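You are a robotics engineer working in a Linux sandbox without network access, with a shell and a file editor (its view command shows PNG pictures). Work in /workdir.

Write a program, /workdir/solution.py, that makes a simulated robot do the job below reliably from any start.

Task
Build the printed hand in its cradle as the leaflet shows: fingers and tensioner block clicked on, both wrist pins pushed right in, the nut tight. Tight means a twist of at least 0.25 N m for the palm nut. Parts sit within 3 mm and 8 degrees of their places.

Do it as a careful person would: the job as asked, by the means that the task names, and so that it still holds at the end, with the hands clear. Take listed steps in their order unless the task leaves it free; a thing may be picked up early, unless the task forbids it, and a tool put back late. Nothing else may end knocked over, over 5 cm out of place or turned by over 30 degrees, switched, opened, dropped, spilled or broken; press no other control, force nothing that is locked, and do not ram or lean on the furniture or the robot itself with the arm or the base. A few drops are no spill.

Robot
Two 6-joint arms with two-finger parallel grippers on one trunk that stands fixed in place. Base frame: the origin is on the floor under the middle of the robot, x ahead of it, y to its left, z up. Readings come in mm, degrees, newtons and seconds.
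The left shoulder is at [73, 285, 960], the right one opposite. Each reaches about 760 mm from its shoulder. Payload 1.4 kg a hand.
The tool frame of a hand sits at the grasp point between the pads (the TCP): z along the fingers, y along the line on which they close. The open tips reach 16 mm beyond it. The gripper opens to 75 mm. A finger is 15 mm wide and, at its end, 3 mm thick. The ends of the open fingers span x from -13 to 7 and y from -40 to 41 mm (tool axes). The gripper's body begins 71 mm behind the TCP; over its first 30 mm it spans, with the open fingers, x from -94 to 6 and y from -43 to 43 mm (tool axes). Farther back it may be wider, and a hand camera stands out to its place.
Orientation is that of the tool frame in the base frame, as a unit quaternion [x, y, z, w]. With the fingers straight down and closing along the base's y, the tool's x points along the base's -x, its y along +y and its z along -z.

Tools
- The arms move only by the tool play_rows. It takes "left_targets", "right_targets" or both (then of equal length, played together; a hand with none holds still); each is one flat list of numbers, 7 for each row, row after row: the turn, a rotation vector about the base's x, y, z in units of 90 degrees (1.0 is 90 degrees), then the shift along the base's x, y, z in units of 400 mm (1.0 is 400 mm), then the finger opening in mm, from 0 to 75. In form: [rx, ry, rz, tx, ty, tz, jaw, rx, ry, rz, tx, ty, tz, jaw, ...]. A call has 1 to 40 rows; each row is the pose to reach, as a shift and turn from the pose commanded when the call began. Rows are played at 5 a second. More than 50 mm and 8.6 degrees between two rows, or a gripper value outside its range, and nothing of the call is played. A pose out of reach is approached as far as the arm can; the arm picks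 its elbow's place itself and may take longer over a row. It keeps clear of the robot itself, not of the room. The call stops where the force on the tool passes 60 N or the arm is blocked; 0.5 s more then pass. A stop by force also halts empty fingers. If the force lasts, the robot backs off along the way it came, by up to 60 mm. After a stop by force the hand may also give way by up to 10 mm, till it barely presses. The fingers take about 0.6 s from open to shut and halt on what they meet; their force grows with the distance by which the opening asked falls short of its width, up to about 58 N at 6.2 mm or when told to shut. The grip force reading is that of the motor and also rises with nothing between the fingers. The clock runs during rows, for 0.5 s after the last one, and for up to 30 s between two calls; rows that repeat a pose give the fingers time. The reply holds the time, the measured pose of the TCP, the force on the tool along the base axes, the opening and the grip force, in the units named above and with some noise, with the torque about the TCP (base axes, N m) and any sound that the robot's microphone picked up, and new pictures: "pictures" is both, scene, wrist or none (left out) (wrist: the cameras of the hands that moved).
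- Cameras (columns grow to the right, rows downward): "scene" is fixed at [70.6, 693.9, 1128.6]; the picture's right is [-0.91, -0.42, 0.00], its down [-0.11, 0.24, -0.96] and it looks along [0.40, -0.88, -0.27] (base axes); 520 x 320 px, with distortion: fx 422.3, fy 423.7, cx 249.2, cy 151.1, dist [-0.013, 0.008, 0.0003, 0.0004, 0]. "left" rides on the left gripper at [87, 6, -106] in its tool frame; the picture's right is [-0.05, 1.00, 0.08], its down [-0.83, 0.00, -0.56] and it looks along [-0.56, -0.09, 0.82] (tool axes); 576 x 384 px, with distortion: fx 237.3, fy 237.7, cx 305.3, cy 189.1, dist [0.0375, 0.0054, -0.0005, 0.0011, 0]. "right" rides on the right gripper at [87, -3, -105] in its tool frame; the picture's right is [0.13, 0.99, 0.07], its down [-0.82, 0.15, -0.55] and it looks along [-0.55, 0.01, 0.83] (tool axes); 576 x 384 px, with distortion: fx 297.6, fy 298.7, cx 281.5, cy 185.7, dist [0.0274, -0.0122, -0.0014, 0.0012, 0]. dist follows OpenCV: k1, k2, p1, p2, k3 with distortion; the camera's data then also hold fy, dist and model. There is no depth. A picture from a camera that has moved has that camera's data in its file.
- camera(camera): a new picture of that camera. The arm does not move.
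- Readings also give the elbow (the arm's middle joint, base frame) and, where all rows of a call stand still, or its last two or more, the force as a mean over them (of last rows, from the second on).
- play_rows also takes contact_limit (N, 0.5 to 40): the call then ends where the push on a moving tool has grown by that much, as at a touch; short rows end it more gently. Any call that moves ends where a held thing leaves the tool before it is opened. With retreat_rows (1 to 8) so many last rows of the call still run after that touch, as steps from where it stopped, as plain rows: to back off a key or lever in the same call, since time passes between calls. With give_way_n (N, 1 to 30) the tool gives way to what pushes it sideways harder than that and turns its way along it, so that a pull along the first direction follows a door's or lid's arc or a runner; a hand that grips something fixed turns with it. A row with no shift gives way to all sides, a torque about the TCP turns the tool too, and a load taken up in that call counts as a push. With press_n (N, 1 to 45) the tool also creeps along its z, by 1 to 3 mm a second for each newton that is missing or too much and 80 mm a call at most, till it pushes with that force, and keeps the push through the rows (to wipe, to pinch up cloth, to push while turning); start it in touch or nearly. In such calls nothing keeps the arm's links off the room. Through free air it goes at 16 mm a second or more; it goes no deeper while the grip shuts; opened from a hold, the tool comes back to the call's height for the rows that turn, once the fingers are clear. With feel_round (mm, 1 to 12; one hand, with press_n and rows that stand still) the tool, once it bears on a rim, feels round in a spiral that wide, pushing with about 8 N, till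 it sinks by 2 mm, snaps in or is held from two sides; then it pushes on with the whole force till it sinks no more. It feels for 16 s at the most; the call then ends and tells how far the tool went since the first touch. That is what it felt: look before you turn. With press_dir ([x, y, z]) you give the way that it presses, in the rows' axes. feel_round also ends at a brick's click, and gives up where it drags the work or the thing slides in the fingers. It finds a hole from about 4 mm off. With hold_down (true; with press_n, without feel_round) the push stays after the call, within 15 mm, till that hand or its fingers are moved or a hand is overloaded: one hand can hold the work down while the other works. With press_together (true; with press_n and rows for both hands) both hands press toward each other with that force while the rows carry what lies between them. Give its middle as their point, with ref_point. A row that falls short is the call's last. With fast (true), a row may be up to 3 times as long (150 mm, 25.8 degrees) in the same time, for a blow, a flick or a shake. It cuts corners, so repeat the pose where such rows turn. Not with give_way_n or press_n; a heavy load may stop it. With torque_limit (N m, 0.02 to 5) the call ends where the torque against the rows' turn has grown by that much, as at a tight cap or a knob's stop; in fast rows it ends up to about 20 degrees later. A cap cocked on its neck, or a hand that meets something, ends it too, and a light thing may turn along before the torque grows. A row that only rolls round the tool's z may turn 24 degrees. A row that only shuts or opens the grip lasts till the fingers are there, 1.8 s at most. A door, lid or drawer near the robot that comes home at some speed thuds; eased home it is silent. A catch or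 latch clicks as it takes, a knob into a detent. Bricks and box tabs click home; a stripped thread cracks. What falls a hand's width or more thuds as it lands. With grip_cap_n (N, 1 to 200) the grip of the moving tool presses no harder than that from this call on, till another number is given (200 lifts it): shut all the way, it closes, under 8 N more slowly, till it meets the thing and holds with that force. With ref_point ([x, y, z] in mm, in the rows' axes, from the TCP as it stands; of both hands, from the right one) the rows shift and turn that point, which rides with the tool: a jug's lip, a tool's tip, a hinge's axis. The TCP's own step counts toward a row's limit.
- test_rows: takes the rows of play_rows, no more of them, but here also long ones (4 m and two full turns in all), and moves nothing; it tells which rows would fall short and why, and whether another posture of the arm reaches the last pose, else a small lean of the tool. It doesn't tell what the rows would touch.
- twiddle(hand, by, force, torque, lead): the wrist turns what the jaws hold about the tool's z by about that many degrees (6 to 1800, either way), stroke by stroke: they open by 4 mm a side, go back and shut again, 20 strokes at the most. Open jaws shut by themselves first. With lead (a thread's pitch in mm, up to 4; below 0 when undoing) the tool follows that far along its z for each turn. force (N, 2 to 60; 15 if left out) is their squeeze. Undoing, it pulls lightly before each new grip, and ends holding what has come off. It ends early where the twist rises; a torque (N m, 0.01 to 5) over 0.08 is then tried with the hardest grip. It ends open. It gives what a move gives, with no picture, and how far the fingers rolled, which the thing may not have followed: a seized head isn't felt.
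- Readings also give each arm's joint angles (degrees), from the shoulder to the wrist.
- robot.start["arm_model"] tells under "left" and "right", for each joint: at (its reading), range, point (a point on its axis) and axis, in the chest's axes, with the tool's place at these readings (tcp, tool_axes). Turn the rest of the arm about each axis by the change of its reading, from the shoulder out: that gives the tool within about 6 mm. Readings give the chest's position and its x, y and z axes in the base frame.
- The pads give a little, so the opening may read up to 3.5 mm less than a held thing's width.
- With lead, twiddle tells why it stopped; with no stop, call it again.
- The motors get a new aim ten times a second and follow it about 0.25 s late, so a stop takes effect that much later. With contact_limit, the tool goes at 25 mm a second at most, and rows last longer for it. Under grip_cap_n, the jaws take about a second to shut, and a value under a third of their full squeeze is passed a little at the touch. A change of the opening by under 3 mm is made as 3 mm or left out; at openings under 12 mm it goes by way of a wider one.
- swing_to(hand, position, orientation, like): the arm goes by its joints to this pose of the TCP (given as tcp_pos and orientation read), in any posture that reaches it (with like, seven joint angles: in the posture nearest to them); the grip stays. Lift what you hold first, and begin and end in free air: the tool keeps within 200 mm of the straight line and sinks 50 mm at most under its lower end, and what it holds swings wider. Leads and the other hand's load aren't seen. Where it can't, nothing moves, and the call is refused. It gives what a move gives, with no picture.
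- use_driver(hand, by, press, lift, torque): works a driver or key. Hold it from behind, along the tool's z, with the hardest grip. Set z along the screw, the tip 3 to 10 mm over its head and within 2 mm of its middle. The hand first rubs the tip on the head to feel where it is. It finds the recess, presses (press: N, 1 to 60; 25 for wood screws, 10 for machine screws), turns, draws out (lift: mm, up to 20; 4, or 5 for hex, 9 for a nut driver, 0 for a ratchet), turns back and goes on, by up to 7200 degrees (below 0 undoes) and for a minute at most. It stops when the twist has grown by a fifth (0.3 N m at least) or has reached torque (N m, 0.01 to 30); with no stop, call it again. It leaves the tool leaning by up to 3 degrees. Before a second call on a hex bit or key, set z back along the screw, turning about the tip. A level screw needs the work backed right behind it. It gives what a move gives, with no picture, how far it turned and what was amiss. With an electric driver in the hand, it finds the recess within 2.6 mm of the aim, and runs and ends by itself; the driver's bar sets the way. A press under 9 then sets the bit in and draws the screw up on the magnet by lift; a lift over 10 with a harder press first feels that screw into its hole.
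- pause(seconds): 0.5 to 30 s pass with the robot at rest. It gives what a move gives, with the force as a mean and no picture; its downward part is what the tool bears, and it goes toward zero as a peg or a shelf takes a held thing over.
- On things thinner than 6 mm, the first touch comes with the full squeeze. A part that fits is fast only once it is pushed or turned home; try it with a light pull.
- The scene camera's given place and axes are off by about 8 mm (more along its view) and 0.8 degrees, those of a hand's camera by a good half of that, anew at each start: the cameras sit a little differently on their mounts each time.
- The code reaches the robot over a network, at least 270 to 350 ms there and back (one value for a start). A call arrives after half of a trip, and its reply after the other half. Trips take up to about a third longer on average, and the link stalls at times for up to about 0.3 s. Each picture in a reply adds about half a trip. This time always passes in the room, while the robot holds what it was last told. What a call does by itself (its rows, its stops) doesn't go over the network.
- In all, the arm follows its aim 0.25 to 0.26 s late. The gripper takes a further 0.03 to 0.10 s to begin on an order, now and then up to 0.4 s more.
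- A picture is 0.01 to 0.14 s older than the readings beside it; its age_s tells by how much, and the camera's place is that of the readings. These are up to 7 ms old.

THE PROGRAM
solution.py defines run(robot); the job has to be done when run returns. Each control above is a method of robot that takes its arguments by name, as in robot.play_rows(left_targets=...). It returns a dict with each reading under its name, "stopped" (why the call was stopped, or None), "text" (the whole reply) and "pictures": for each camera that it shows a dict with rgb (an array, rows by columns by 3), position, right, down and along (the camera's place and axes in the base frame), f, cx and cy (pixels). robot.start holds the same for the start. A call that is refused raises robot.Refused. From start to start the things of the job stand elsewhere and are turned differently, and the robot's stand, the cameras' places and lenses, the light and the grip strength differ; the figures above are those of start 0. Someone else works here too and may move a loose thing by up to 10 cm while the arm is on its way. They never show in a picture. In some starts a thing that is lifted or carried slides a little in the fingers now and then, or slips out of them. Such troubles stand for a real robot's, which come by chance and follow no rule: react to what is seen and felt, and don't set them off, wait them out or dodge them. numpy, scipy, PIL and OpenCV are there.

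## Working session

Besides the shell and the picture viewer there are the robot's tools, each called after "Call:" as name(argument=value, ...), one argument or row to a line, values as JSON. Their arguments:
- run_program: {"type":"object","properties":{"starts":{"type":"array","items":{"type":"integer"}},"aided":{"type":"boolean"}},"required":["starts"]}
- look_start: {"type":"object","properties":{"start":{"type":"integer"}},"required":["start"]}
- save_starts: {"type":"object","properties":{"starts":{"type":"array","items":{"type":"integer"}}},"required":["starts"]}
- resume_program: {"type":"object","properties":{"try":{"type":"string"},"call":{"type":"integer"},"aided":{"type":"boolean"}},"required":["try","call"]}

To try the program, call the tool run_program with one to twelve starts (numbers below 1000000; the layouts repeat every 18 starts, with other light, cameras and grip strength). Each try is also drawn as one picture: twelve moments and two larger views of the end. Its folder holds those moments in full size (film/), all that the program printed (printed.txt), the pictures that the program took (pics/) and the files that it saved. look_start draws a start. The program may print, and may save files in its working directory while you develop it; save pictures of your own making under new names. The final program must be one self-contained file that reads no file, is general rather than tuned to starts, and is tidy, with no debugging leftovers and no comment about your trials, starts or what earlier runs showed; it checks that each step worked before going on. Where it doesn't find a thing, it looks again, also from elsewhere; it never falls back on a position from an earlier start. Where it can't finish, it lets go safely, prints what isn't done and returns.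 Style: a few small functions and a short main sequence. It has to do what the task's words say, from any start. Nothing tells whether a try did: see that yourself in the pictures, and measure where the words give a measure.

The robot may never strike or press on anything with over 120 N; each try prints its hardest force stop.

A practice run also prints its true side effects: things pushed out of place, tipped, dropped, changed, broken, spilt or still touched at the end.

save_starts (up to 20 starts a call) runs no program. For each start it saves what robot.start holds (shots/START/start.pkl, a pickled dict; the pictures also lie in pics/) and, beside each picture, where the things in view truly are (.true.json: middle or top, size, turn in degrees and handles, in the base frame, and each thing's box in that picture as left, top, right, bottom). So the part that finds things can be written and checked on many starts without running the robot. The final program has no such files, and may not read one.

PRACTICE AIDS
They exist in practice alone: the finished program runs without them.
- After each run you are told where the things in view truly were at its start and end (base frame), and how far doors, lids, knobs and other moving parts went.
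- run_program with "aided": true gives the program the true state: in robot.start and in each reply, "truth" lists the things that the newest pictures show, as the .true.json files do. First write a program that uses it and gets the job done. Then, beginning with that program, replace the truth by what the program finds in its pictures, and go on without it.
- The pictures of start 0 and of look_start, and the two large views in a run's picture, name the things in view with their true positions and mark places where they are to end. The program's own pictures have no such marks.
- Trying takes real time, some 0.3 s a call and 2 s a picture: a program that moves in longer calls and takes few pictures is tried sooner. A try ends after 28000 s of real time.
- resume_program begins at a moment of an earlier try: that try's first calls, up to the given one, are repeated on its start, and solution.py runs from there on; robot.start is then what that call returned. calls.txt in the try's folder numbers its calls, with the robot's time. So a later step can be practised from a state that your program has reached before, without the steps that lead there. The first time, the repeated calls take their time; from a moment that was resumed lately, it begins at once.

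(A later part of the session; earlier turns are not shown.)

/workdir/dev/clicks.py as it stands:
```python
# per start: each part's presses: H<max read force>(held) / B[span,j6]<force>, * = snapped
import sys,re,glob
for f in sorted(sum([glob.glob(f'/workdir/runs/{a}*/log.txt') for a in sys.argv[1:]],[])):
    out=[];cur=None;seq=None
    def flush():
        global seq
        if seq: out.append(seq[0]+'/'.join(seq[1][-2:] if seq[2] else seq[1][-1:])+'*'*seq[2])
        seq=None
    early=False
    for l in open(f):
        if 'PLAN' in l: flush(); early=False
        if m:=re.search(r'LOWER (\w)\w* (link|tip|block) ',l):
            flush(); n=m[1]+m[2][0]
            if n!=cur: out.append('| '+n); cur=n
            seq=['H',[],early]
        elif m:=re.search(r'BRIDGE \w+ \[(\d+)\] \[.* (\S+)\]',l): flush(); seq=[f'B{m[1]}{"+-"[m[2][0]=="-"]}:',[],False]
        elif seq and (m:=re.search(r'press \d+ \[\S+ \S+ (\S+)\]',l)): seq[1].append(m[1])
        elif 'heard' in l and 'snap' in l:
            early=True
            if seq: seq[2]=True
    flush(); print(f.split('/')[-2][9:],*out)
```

```bash
cd /workdir; python3 dev/clicks.py 039 | cut -c1-260; grep -n -E "PLAN|BRIDGE|press [0-9]|heard" runs/039_start118/log.txt | cut -c1-130 | sed -n 1,150p | awk '{$1=$1};1' | cut -c1-110
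```

```text
109 | gl H* | yl H* | ol H* | rl H* | pl H12* | gt H10/21* | yt H16* | ot H12* | rt H10* | pt H11/17* | tb H B9-:29/34*
112 | gl H10 B64+:40* | yl H H14 B46+:40* | ol H10 B63+:40* B46+:49 B67+:39* | rl H22 B65+:40* | pl H20 B58+:41* | gt H22 B68-:40* | yt H19 B72-:39* | ot H20 B49+:40* | rt H18 B70+:39* | pt H20 B58+:39* | tb H B9-:29/38*
114 | gl H13 B62-:39* | yl H14* | ol H14 B72-:49 B51-:50 H11 B72-:50 B51-:49 H11 B72-:49 B51-:51 H12 B72-:48 B51-:50 H14 B72-:49 B51-:49 | pl H* | gt H20 B71-:48 B40-:40* | yt H20 B62-:51 B53-:49 B55+:51 B71-:49 B71-:37 B49-:48 H20 B71-:36 B49-:41* | pt H22 B5
115 | gl H13 B68+:42* | yl H12 B49+:41* | ol H* | rl H13* | pl H20 B62+:40* | gt H13* | yt H14* | ot H10/19* | rt H10* | pt H H13* | tb H B9-:29/37*
117 | gl H12 B60-:38* | yl H14 B73+:40* | ol H11* | rl H21 B62+:39* | pl H12/20* | gt H11/17* | yt H13* | ot H12/17* | rt H13/17* | pt H8/20* | tb H B9+:29/36*
118 | gl H8 B69+:38* | yl H13 B70-:37* | ol H11* | rl H13/17* | pl H17 B63+:41* | gt H17 B67+:37* | yt H18 B49-:38* | ot H18 B69+:52 B70-:37* B74+:38* B72+:1 B63+:55 B67+:2 B49-:1 B54+:* | rt H19 B69+:1 B70-:37* B74+:53 B72+:37* B63+:55 B67-:0 B49-:37* B54+:38
119 | gl H13 B60-:49 B52-:50 H9 B52-:42* | yl H14 B51+:41* | ol H13 B54+:42* | rl H23 B71+:41* | pl H20 B58+:41* | gt H13/18* | yt H13* | ot H14* | rt H16* | pt H13/21* | tb H B9-:11/22*
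121 | gl H15 B65+:37* | yl H13* | ol H13* | rl H14* | pl H13/17* | gt H13* | yt H12* | ot H9* | rt H12/19* | pt H13* | tb H B9-:22/26*
122 | gl H11 B62+:39* | yl H12* | ol H14* | rl H14* | pl H12* | gt H* | yt H14* | ot H9* | rt H10/19* | pt H13/17*
123 | gl H12 B69-:41* | yl H14 B70-:42* | ol H12* | rl H13* | pl H13/23* | gt H13* | yt H13* | ot H* | rt H10* | pt H14* | tb H B9+:18*
124 | gl H12 B69-:39* | yl H12 B50-:40* | ol H14 B53+:40* | rl H19 B71+:40* | pl H20 B63+:41* | gt H12/18* | yt H9* | ot H10/19* | rt H12/19* | pt H15/19* | tb H B9-:30/36*
125 | gl H14 B69+:40* | yl H9 B50+:41* | ol H12 B73+:40* | rl H21 B71-:39* | pl H23 B63+:40* | gt H21 B66+:41* | yt H21 B49+:39* | ot H22 B53+:41* | rt H20 B47+:39* | pt H20 B63+:41* | tb H B9-:30/36*
2:#41 t=51 PLAN palm at [585 -68 744 22 0] right cost 10 w 15 lean 24
12:#77 t=53 PLAN green link at [255 -347 744 -82 0] right cost 4 w 17 lean 6
16:#82 t=54 PLAN green link at [267 -375 744 -82 0] right cost 4 w 16 lean 6
24: #109 press 12 [0 -0 8] [0.01 0.07 -0.06] [0.0 0.1 0.1 0.5 -0.2 1.6]
26: #114 BRIDGE right [69] [-9 44 71 63 10 76]
27: #123 play_rows F=[-0.7, 0.3, 37.5] w=68.9 heard: snap
28: #123 press 45 [-1 0 38] [0.26 -1.29 -0.02] [8.1 -0.2 -1.3 1.8 -5.4 11.6] SNAP
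30:#125 t=57 PLAN yellow link at [325 -687 745 148 0] right cost 0 w 16 lean 12 relay [418 -560 744 60 0]
35:#141 t=58 PLAN yellow link at [418 -560 744 60 0] right cost 2 w 17 lean 12
43: #170 press 12 [-1 -0 13] [0.03 0.04 0.03] [0.0 0.2 0.0 1.1 0.7 2.4]
45: #175 BRIDGE right [70] [-2 50 59 74 -15 -89]
46: #184 play_rows F=[-2.6, 0.3, 37.1] w=69.4 heard: snap
47: #184 press 45 [-3 0 37] [-0.23 -1.17 -0.09] [-7.2 -0.4 1.9 4.0 2.3 14.1] SNAP
49:#186 t=61 PLAN orange link at [304 -541 744 20 1] right cost 2 w 17 lean 12
57: #209 play_rows F=[1.0, 0.9, 11.4] w=16.4 heard: snap
58: #209 press 12 [1 1 11] [-0.15 0.19 0.00] [-0.0 0.1 0.0 0.7 -0.4 2.4] SNAP
61:#214 t=64 PLAN red link at [505 -610 744 125 1] right cost 0 w 17 lean 18 relay [466 -564 744 -135 0]
66:#233 t=65 PLAN red link at [466 -564 744 -135 0] right cost 2 w 17 lean 12
74: #262 press 12 [2 -0 13] [0.08 0.01 -0.01] [0.1 0.0 -0.0 0.7 0.1 1.6]
75: #263 play_rows F=[-1.1, 1.2, 17.4] w=16.1 heard: snap
76: #263 press 22 [-1 1 17] [-0.19 0.11 -0.03] [-0.0 0.2 -0.1 1.9 -0.1 4.0] SNAP
79:#268 t=68 PLAN purple link at [610 -229 744 107 1] right cost 5 w 51 lean 24 relay [517 -113 744 45 0]
84:#285 t=70 PLAN purple link at [517 -113 744 45 0] right cost 2 w 17 lean 17
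92: #312 press 12 [1 0 12] [0.02 0.16 -0.03] [0.2 0.4 -0.1 1.1 0.6 1.5]
93: #313 press 22 [0 0 17] [0.03 0.11 -0.06] [-0.1 0.6 0.1 3.3 -0.2 2.4]
95: #318 BRIDGE right [63] [5 35 86 50 8 39]
96: #329 play_rows F=[-0.8, 0.8, 41.0] w=62.1 heard: snap
97: #329 press 45 [-1 1 41] [1.23 -0.64 0.10] [7.3 0.5 -1.8 5.8 -2.3 9.3] SNAP
99:#331 t=75 PLAN green tip at [251 17 744 17 0] left cost 2 w 17 lean 0 relay [340 50 744 45 0]
104:#350 t=78 PLAN green tip at [340 50 743 45 0] right cost 2 w 17 lean 18
112: #382 press 12 [1 0 11] [0.07 0.11 0.02] [0.0 0.1 -0.0 1.6 -0.2 2.3]
113: #383 press 22 [1 1 17] [0.01 0.17 -0.01] [-0.1 0.5 0.1 3.1 -1.4 4.4]
115: #388 BRIDGE right [67] [-8 49 61 66 10 85]
116: #398 play_rows F=[-4.2, 0.4, 36.9] w=66.8 heard: snap
117: #398 press 45 [-4 0 37] [0.04 -1.23 -0.01] [7.4 -0.4 -1.2 1.0 -4.6 15.9] SNAP
119:#400 t=83 PLAN yellow tip at [353 -18 744 -161 0] left cost 0 w 17 lean 12 relay [355 -17 743 105 0]
124:#421 t=86 PLAN yellow tip at [355 -17 744 105 0] right cost 2 w 17 lean 18
132: #456 press 12 [-0 -0 11] [0.01 0.03 -0.02] [0.0 0.2 0.0 1.2 0.0 2.1]
133: #457 press 22 [3 0 18] [-0.01 0.05 0.00] [0.0 0.2 0.0 3.5 0.0 3.7]
135: #462 BRIDGE right [49] [1 55 50 72 -9 -95]
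136: #472 play_rows F=[-6.3, -0.4, 37.5] w=48.9 heard: pop, snap
137: #472 press 45 [-6 -0 38] [-0.08 -0.86 0.00] [-7.5 -0.6 1.0 1.0 4.6 15.2] POP SNAP
139:#474 t=92 PLAN orange tip at [452 -700 744 165 1] right cost 1 w 17 lean 24 relay [440 -597 744 60 0]
144:#492 t=95 PLAN orange tip at [440 -597 744 60 0] right cost 2 w 17 lean 18
152: #522 press 12 [0 1 13] [-0.01 0.18 -0.02] [-0.0 -0.0 0.0 1.5 -0.1 2.1] POP
153: #523 press 22 [-0 0 18] [-0.09 0.16 -0.04] [0.1 0.7 0.1 3.7 -0.2 3.5] POP
155: #528 BRIDGE right [69] [-9 44 69 64 10 76]
156: #537 press 45 [-1 -0 36] [0.22 -1.34 0.01] [7.7 -0.7 -1.3 2.8 -5.5 12.2]
157: #538 play_rows F=[-6.4, 0.5, 44.2] w=68.4 heard: pop
158: #538 press 55 [-6 0 44] [0.29 -1.54 0.05] [7.9 -1.1 -1.3 1.7 -5.2 14.1] POP
159: #539 press 65 [-9 1 52] [0.30 -1.70 0.11] [7.4 -1.5 -1.1 0.2 -2.8 16.6] POP
160: #541 BRIDGE right [70] [1 50 59 73 -9 -86]
161: #551 play_rows F=[-4.8, -0.8, 36.6] w=71.0 heard: snap
162: #551 press 45 [-5 -1 37] [-0.18 -1.18 -0.04] [-7.1 -1.1 1.1 1.5 0.5 14.3] POP SNAP
163: #553 BRIDGE right [74] [1 49 61 69 16 70]
164: #562 play_rows F=[-2.3, 0.3, 37.5] w=73.6 heard: snap
165: #562 press 45 [-2 0 38] [0.46 -1.27 0.09] [8.1 -0.8 -3.0 4.4 -4.5 12.7] POP SNAP
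166: #564 BRIDGE right [72] [2 43 72 63 9 79]
167: #572 press 45 [-2 -1 37] [0.38 -1.37 0.04] [7.7 -0.7 -1.3 2.3 -5.7 11.8] POP
168: #573 play_rows F=[-5.1, -0.2, 43.9] w=73.6 heard: pop
169: #573 press 55 [-5 -0 44] [0.49 -1.57 0.06] [7.7 -1.1 -1.2 1.0 -6.1 14.4] POP
171: #575 press 65 [-2 0 1] [-0.02 0.03 -0.03] [1.0 -1.1 -0.1 -0.4 -1.9 -1.4] POP
172: #577 BRIDGE right [63] [5 35 86 50 7 39]
173: #585 press 45 [-2 -1 37] [1.16 -0.56 0.10] [7.8 0.7 -1.6 6.0 -2.0 8.9] POP
174: #586 press 55 [-2 2 45] [1.32 -0.69 0.06] [7.7 0.8 -1.4 6.1 -3.1 10.6] POP
175: #587 press 65 [-6 0 55] [1.65 -0.84 0.11] [7.9 0.0 -1.5 5.6 -3.3 12.8] POP
176: #589 BRIDGE right [67] [-8 50 60 66 9 84]
177: #600 press 45 [-5 0 38] [0.15 -1.32 0.01] [7.6 -0.4 -1.3 1.9 -5.1 15.2] POP
178: #601 press 55 [-9 1 44] [0.11 -1.37 -0.03] [7.4 -0.7 -1.2 -0.1 -3.3 18.0] POP
180: #603 press 65 [2 1 2] [-0.01 -0.02 0.00] [5.9 0.0 -0.7 -0.9 -0.8 -1.4] POP
181: #605 BRIDGE right [49] [1 55 50 72 -9 -96]
182: #614 press 45 [-6 -0 38] [-0.05 -0.88 0.04] [-7.7 -1.5 1.3 -0.0 3.6 15.3] POP
183: #615 press 55 [-2 1 46] [-0.11 -0.89 -0.05] [-7.1 -1.5 1.1 -0.0 1.3 17.6] POP
185: #617 press 65 [-4 -0 1] [0.00 0.01 -0.02] [-1.3 -0.3 0.2 0.4 2.6 -1.0] POP
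186: #619 BRIDGE right [54] [2 55 49 71 15 78]
187: #626 play_rows F=[0.1, 0.9, 2.5] w=54.1 heard: snap
189:#629 t=110 PLAN red tip at [392 -447 743 -128 1] right cost 2 w 17 lean 17
197: #656 press 12 [-5 -0 12] [-0.02 0.01 -0.05] [-0.1 0.9 0.2 0.7 -1.0 1.9] POP
198: #657 press 22 [3 0 19] [0.00 0.12 -0.01] [0.1 0.5 -0.0 2.2 0.1 3.4] POP
200: #662 BRIDGE right [69] [-9 44 70 63 10 75]
201: #676 press 45 [-2 -0 37] [0.25 -1.36 0.01] [8.3 -0.7 -1.5 2.5 -5.7 11.8]
202: #677 play_rows F=[-4.5, 0.5, 45.6] w=68.4 heard: pop
203: #677 press 55 [-4 0 46] [0.21 -1.53 0.05] [8.4 -1.2 -1.4 0.8 -5.3 14.0] POP
205: #679 press 65 [-2 0 1] [0.01 0.08 0.01] [0.8 -1.7 -0.3 -0.3 -0.8 -1.5] POP
206: #681 BRIDGE right [70] [1 50 59 73 -9 -87]
207: #694 play_rows F=[-2.7, 0.0, 37.2] w=71.0 heard: snap
208: #694 press 45 [-3 0 37] [-0.32 -1.16 -0.02] [-7.8 -0.3 1.4 2.6 2.4 13.1] POP SNAP
209: #696 BRIDGE right [74] [1 48 62 68 16 70]
210: #705 play_rows F=[-2.6, -0.4, 37.1] w=71.0 heard: pop, pop
211: #705 press 45 [-3 -0 37] [0.44 -1.20 0.11] [7.6 -0.8 -2.8 5.4 -2.6 12.2] POP
212: #706 press 55 [-4 1 45] [0.58 -1.46 0.12] [7.6 -0.4 -2.9 6.4 -2.2 14.2] POP
213: #707 press 65 [-6 1 53] [0.63 -1.70 0.19] [7.1 -1.0 -3.1 7.7 -0.8 16.3] POP
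215: #710 BRIDGE right [72] [2 43 72 62 9 79]
216: #719 play_rows F=[-2.8, 0.6, 36.6] w=73.6 heard: snap
217: #719 press 45 [-3 1 37] [0.37 -1.32 0.03] [8.0 -0.4 -1.5 1.3 -6.1 11.6] POP SNAP
218: #721 BRIDGE right [63] [5 35 86 50 7 38]
219: #730 press 45 [-4 -0 38] [1.21 -0.59 0.03] [7.4 0.6 -1.5 5.7 -2.4 8.5] POP
220: #731 press 55 [-2 1 48] [1.49 -0.76 0.03] [7.6 0.5 -1.5 5.8 -3.1 10.4] POP
221: #732 press 65 [-4 0 55] [1.63 -0.80 0.04] [7.9 0.1 -1.6 5.8 -2.9 12.1] POP
222: #734 BRIDGE right [67] [-3 49 61 66 -9 -91]
223: #744 press 45 [-3 0 36] [-0.25 -1.10 -0.03] [-7.9 -0.6 1.1 1.5 5.0 15.6] POP
224: #745 press 55 [-8 -0 45] [-0.30 -1.25 -0.09] [-7.7 -1.6 1.0 0.9 3.1 17.9] POP
226: #747 press 65 [-1 0 0] [0.01 0.00 -0.02] [-1.1 -0.6 0.3 1.1 2.6 -2.5] POP
227: #749 BRIDGE right [49] [1 55 50 72 -9 -95]
228: #760 play_rows F=[-4.4, 1.4, 36.6] w=49.9 heard: snap
229: #760 press 45 [-4 1 37] [-0.10 -0.86 0.01] [-7.6 -0.6 1.1 1.1 4.3 14.6] POP SNAP
230: #762 BRIDGE right [54] [2 55 50 70 15 79]
231: #773 play_rows F=[-7.3, -0.6, 37.7] w=53.8 heard: pop, pop, snap
232: #773 press 45 [-7 -1 38] [0.28 -1.03 0.00] [7.4 -0.2 -1.8 4.2 -4.2 15.3] POP SNAP
233: #775 BRIDGE right [47] [3 54 53 68 9 73]
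234: #784 play_rows F=[-3.2, -0.1, 36.2] w=46.8 heard: snap, pop, snap
235: #784 press 45 [-3 -0 36] [0.50 -0.83 -0.05] [7.7 -1.1 -1.2 2.8 -4.8 16.0] POP SNAP
237:#786 t=131 PLAN purple tip at [379 -642 744 130 0] right cost 0 w 17 lean 12 relay [401 -629 743 45 0]
242:#803 t=135 PLAN purple tip at [401 -629 743 45 0] right cost 2 w 17 lean 12
250: #830 press 12 [-0 -0 11] [-0.13 0.14 0.02] [-0.0 0.1 0.0 -0.2 1.4 1.6] POP
251: #831 press 22 [-2 0 17] [-0.14 0.19 -0.04] [-0.3 0.3 -0.1 1.9 0.4 3.1] POP
253: #836 BRIDGE right [70] [-9 45 69 64 10 76]
254: #846 press 45 [-1 0 37] [0.25 -1.33 -0.03] [7.8 -0.3 -1.6 2.9 -5.4 11.9]
255: #847 press 55 [-5 1 45] [0.33 -1.53 0.04] [7.5 -1.0 -1.3 1.9 -5.3 14.2]
256: #848 press 65 [-9 2 53] [0.37 -1.68 0.13] [7.0 -1.7 -1.1 0.7 -2.9 16.7]
257: #850 BRIDGE right [70] [1 50 59 73 -9 -87]
258: #861 play_rows F=[-1.4, -0.6, 36.6] w=69.4 heard: snap
259: #861 press 45 [-1 -1 37] [-0.31 -1.14 -0.04] [-7.3 -0.5 1.1 1.7 2.2 13.8] SNAP
260: #863 BRIDGE right [74] [1 48 62 69 16 70]
261: #872 play_rows F=[-2.8, 0.3, 37.9] w=73.6 heard: snap, pop
262: #872 press 45 [-3 0 38] [0.46 -1.21 0.08] [7.5 0.1 -2.6 5.8 -2.5 11.9] POP SNAP
263: #874 BRIDGE right [72] [2 43 72 63 9 79]
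264: #884 play_rows F=[-1.2, -0.7, 38.1] w=73.8 heard: pop
265: #884 press 45 [-1 -1 38] [0.47 -1.39 0.01] [8.2 -0.5 -1.6 2.5 -5.5 10.6] POP
266: #885 press 55 [-6 -2 45] [0.51 -1.63 0.06] [7.9 -0.6 -1.4 2.5 -4.7 12.4] POP
267: #886 press 65 [-7 0 54] [0.62 -1.73 0.07] [7.5 -1.5 -1.2 0.1 -2.5 15.2] POP
268: #888 BRIDGE right [63] [5 35 86 51 8 38]
269: #896 press 45 [-1 0 37] [1.11 -0.56 0.04] [7.3 0.7 -1.8 6.2 -2.4 8.9] POP
270: #897 press 55 [-3 1 46] [1.44 -0.74 0.05] [7.9 0.6 -1.7 7.1 -3.3 10.6] POP
271: #898 press 65 [-4 1 54] [1.59 -0.78 0.09] [7.6 0.1 -1.8 6.3 -3.1 12.2] POP
272: #900 BRIDGE right [67] [-8 50 60 66 9 84]
273: #910 press 45 [-4 -1 35] [0.09 -1.28 0.02] [7.7 -0.2 -1.1 1.6 -5.1 16.1] POP
274: #911 press 55 [-9 1 45] [0.10 -1.40 0.02] [7.7 -0.9 -1.1 0.3 -3.0 18.4] POP
276: #913 press 65 [-0 -0 4] [0.06 -0.14 0.05] [5.9 -0.0 -0.7 0.8 0.8 -0.5] POP
277: #915 BRIDGE right [49] [1 55 50 72 -9 -96]
278: #925 play_rows F=[-3.9, -1.1, 39.2] w=49.9 heard: snap
279: #925 press 45 [-4 -1 39] [-0.14 -0.88 -0.01] [-7.4 -0.9 1.2 0.0 4.1 14.7] POP SNAP
280: #927 BRIDGE right [54] [2 55 50 70 15 79]
281: #936 play_rows F=[-5.5, -0.8, 38.1] w=53.8 heard: snap
282: #936 press 45 [-6 -1 38] [0.28 -1.01 0.00] [7.9 0.3 -2.1 4.3 -4.8 14.8] POP SNAP
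283: #938 BRIDGE right [47] [3 54 53 68 9 73]
284: #949 press 45 [-3 -1 38] [0.43 -0.88 0.03] [7.3 -0.7 -1.3 3.0 -4.9 14.5] POP
285: #950 press 55 [-6 0 46] [0.54 -0.89 0.13] [7.6 -1.7 -1.2 1.4 -2.7 16.8] POP
287: #952 press 65 [-0 0 2] [0.01 0.14 0.00] [1.1 -2.5 -0.4 1.3 -1.3 -1.2] POP
288: #954 BRIDGE right [64] [8 38 81 52 6 40]
```

```bash
cd /workdir; for d in runs/03[0-9]_start*; do f=$d/log.txt; [ -f $f ] || continue; s=$(grep -o "heard:.*" $f | grep -o "snap" | wc -l); p=$(grep -o "heard:.*" $f | grep -o "pop" | wc -l); n=$(grep -E "FAST (.* link|.* tip|tendon|tension)" $f | wc -l); t=$(grep -c "TUG.*True" $f); echo -n "$(basename $d) $s-$p/$n t$t; "; done; echo; cat runs/03[0-9]_start*/log.txt | grep -o "heard:[^|]*" | sort | uniq -c | sort -rn; cat /tmp/h1.txt /tmp/h2.txt; ps aux | grep -c hues.py
```

```text
030_start36 11-0/12 t0; 030_start37 9-0/10 t0; 030_start38 11-0/12 t0; 030_start39 11-0/12 t0; 030_start41 12-1/12 t0; 030_start43 10-0/11 t0; 030_start44 12-1/12 t0; 030_start46 9-0/10 t0; 030_start47 9-5/6 t0; 030_start48 11-0/12 t0; 031_start41 5-0/5 t0; 032_start46 5-0/5 t0; 033_start41 0-0/0 t0; 034_start37 6-0/6 t0; 035_start41 1-0/0 t0; 036_start37 7-0/6 t0; 037_start46 0-0/0 t0; 038_start43 6-0/5 t0; 039_start109 11-0/12 t0; 039_start112 12-1/12 t0; 039_start114 7-1/7 t0; 039_start115 11-0/12 t0; 039_start117 11-0/12 t0; 039_start118 23-14/12 t0; 039_start119 11-0/12 t0; 039_start121 11-0/12 t0; 039_start122 10-0/11 t0; 039_start123 11-0/12 t0; 039_start124 11-0/12 t0; 039_start125 11-0/12 t0; 
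    264 heard: snap
     12 heard: pop
      5 heard: snap, pop
      4 heard: thud 
      1 heard: thud
      1 heard: snap, snap
      1 heard: snap, pop, snap
      1 heard: pop, snap
      1 heard: pop, pop, snap
      1 heard: pop, pop
039_start109   -9/ -9 L60 |  17/ 14 L64 |  41/ 39 L63 |  -1/ -1 L50 |  22/ 20 L54 |  47/ 47 L50
039_start114     --       |  18/ 17 L61 |  51/ 50 L63 |  -4/ -2 L51 |  15/ 14 L53 |  44/ 41 L51
039_start117    9/  9 L61 |  25/ 25 L64 |  48/ 47 L62 |  11/ 11 L50 |  27/ 26 L54 |  49/ 47 L50
039_start119    6/  6 L61 |  25/ 25 L64 |  46/ 45 L62 |   1/  1 L50 |  21/ 20 L54 |  46/ 45 L50
039_start122    9/  8 L60 |  23/ 23 L65 |  48/ 48 L62 |   6/  7 L51 |  25/ 24 L53 |  48/ 46 L50
039_start124    6/  6 L61 |  25/ 24 L65 |  49/ 47 L63 |  -4/ -4 L51 |  20/ 16 L54 |  42/ 41 L51
030_start36    -2/ -1 L61 |  18/ 17 L64 |  43/ 42 L62 |   1/  1 L51 |    --       |  48/ 47 L51
030_start38   -12/-12 L60 |  16/ 16 L64 |  42/ 40 L63 |  -3/ -4 L50 |  17/ 17 L54 |  42/ 43 L50
022_start40    -4/ -4 L61 |  18/ 17 L64 |  45/ 41 L63 |   4/  5 L51 |  26/ 23 L54 |  61/ 49 L51
023_start42     7/  6 L61 |    --       |  49/ 47 L62 |   8/  7 L51 |  24/ 23 L53 |  49/ 48 L51
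030_start44    -1/ -0 L60 |  20/ 19 L65 |  43/ 41 L62 | -12/-10 L51 |  10/  9 L54 |  45/ 40 L51
030_start46    -4/ -3 L60 |  17/ 16 L64 |  42/ 41 L62 |   9/  9 L51 |  32/ 26 L54 |  49/ 49 L51
039_start112    6/  6 L61 |  24/ 23 L64 |  47/ 45 L63 |   5/  5 L51 |  24/ 22 L54 |  52/ 47 L51
039_start115    1/  1 L60 |  23/ 22 L65 |  47/ 44 L63 |   8/  8 L50 |  26/ 25 L53 |  53/ 50 L50
039_start118    7/  8 L61 |  23/ 22 L65 |  48/ 47 L63 |  -5/ -5 L51 |  16/ 14 L54 |  42/ 41 L51
039_start121   -3/ -3 L61 |  19/ 18 L65 |  47/ 44 L63 |   9/  9 L51 |  29/ 26 L53 |  44/ 46 L50
039_start123   -1/  0 L60 |  18/ 18 L64 |  46/ 45 L62 |  -3/ -2 L51 |  18/ 18 L53 |  46/ 46 L50
039_start125    7/  7 L61 |  25/ 24 L65 |  48/ 46 L63 |   4/  4 L51 |  26/ 25 L54 |  48/ 45 L51
030_start37     4/  4 L61 |  21/ 21 L64 |  45/ 44 L63 |   3/  3 L50 |  21/ 22 L54 |  46/ 46 L50
030_start39    -3/ -2 L61 |  18/ 18 L64 |  52/ 48 L63 |   0/  2 L50 |  21/ 21 L54 |    --      
030_start41    -6/ -7 L61 |  15/ 13 L64 |  43/ 39 L62 |   8/  7 L50 |  23/ 21 L54 |  47/ 44 L50
030_start43     1/  2 L61 |  24/ 23 L65 |  48/ 44 L63 |   6/  6 L50 |  26/ 25 L54 |  58/ 48 L50
023_start45    -1/ -0 L61 |  19/ 19 L64 |  46/ 44 L62 |   4/  5 L50 |  23/ 23 L54 |  48/ 44 L50
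3
```

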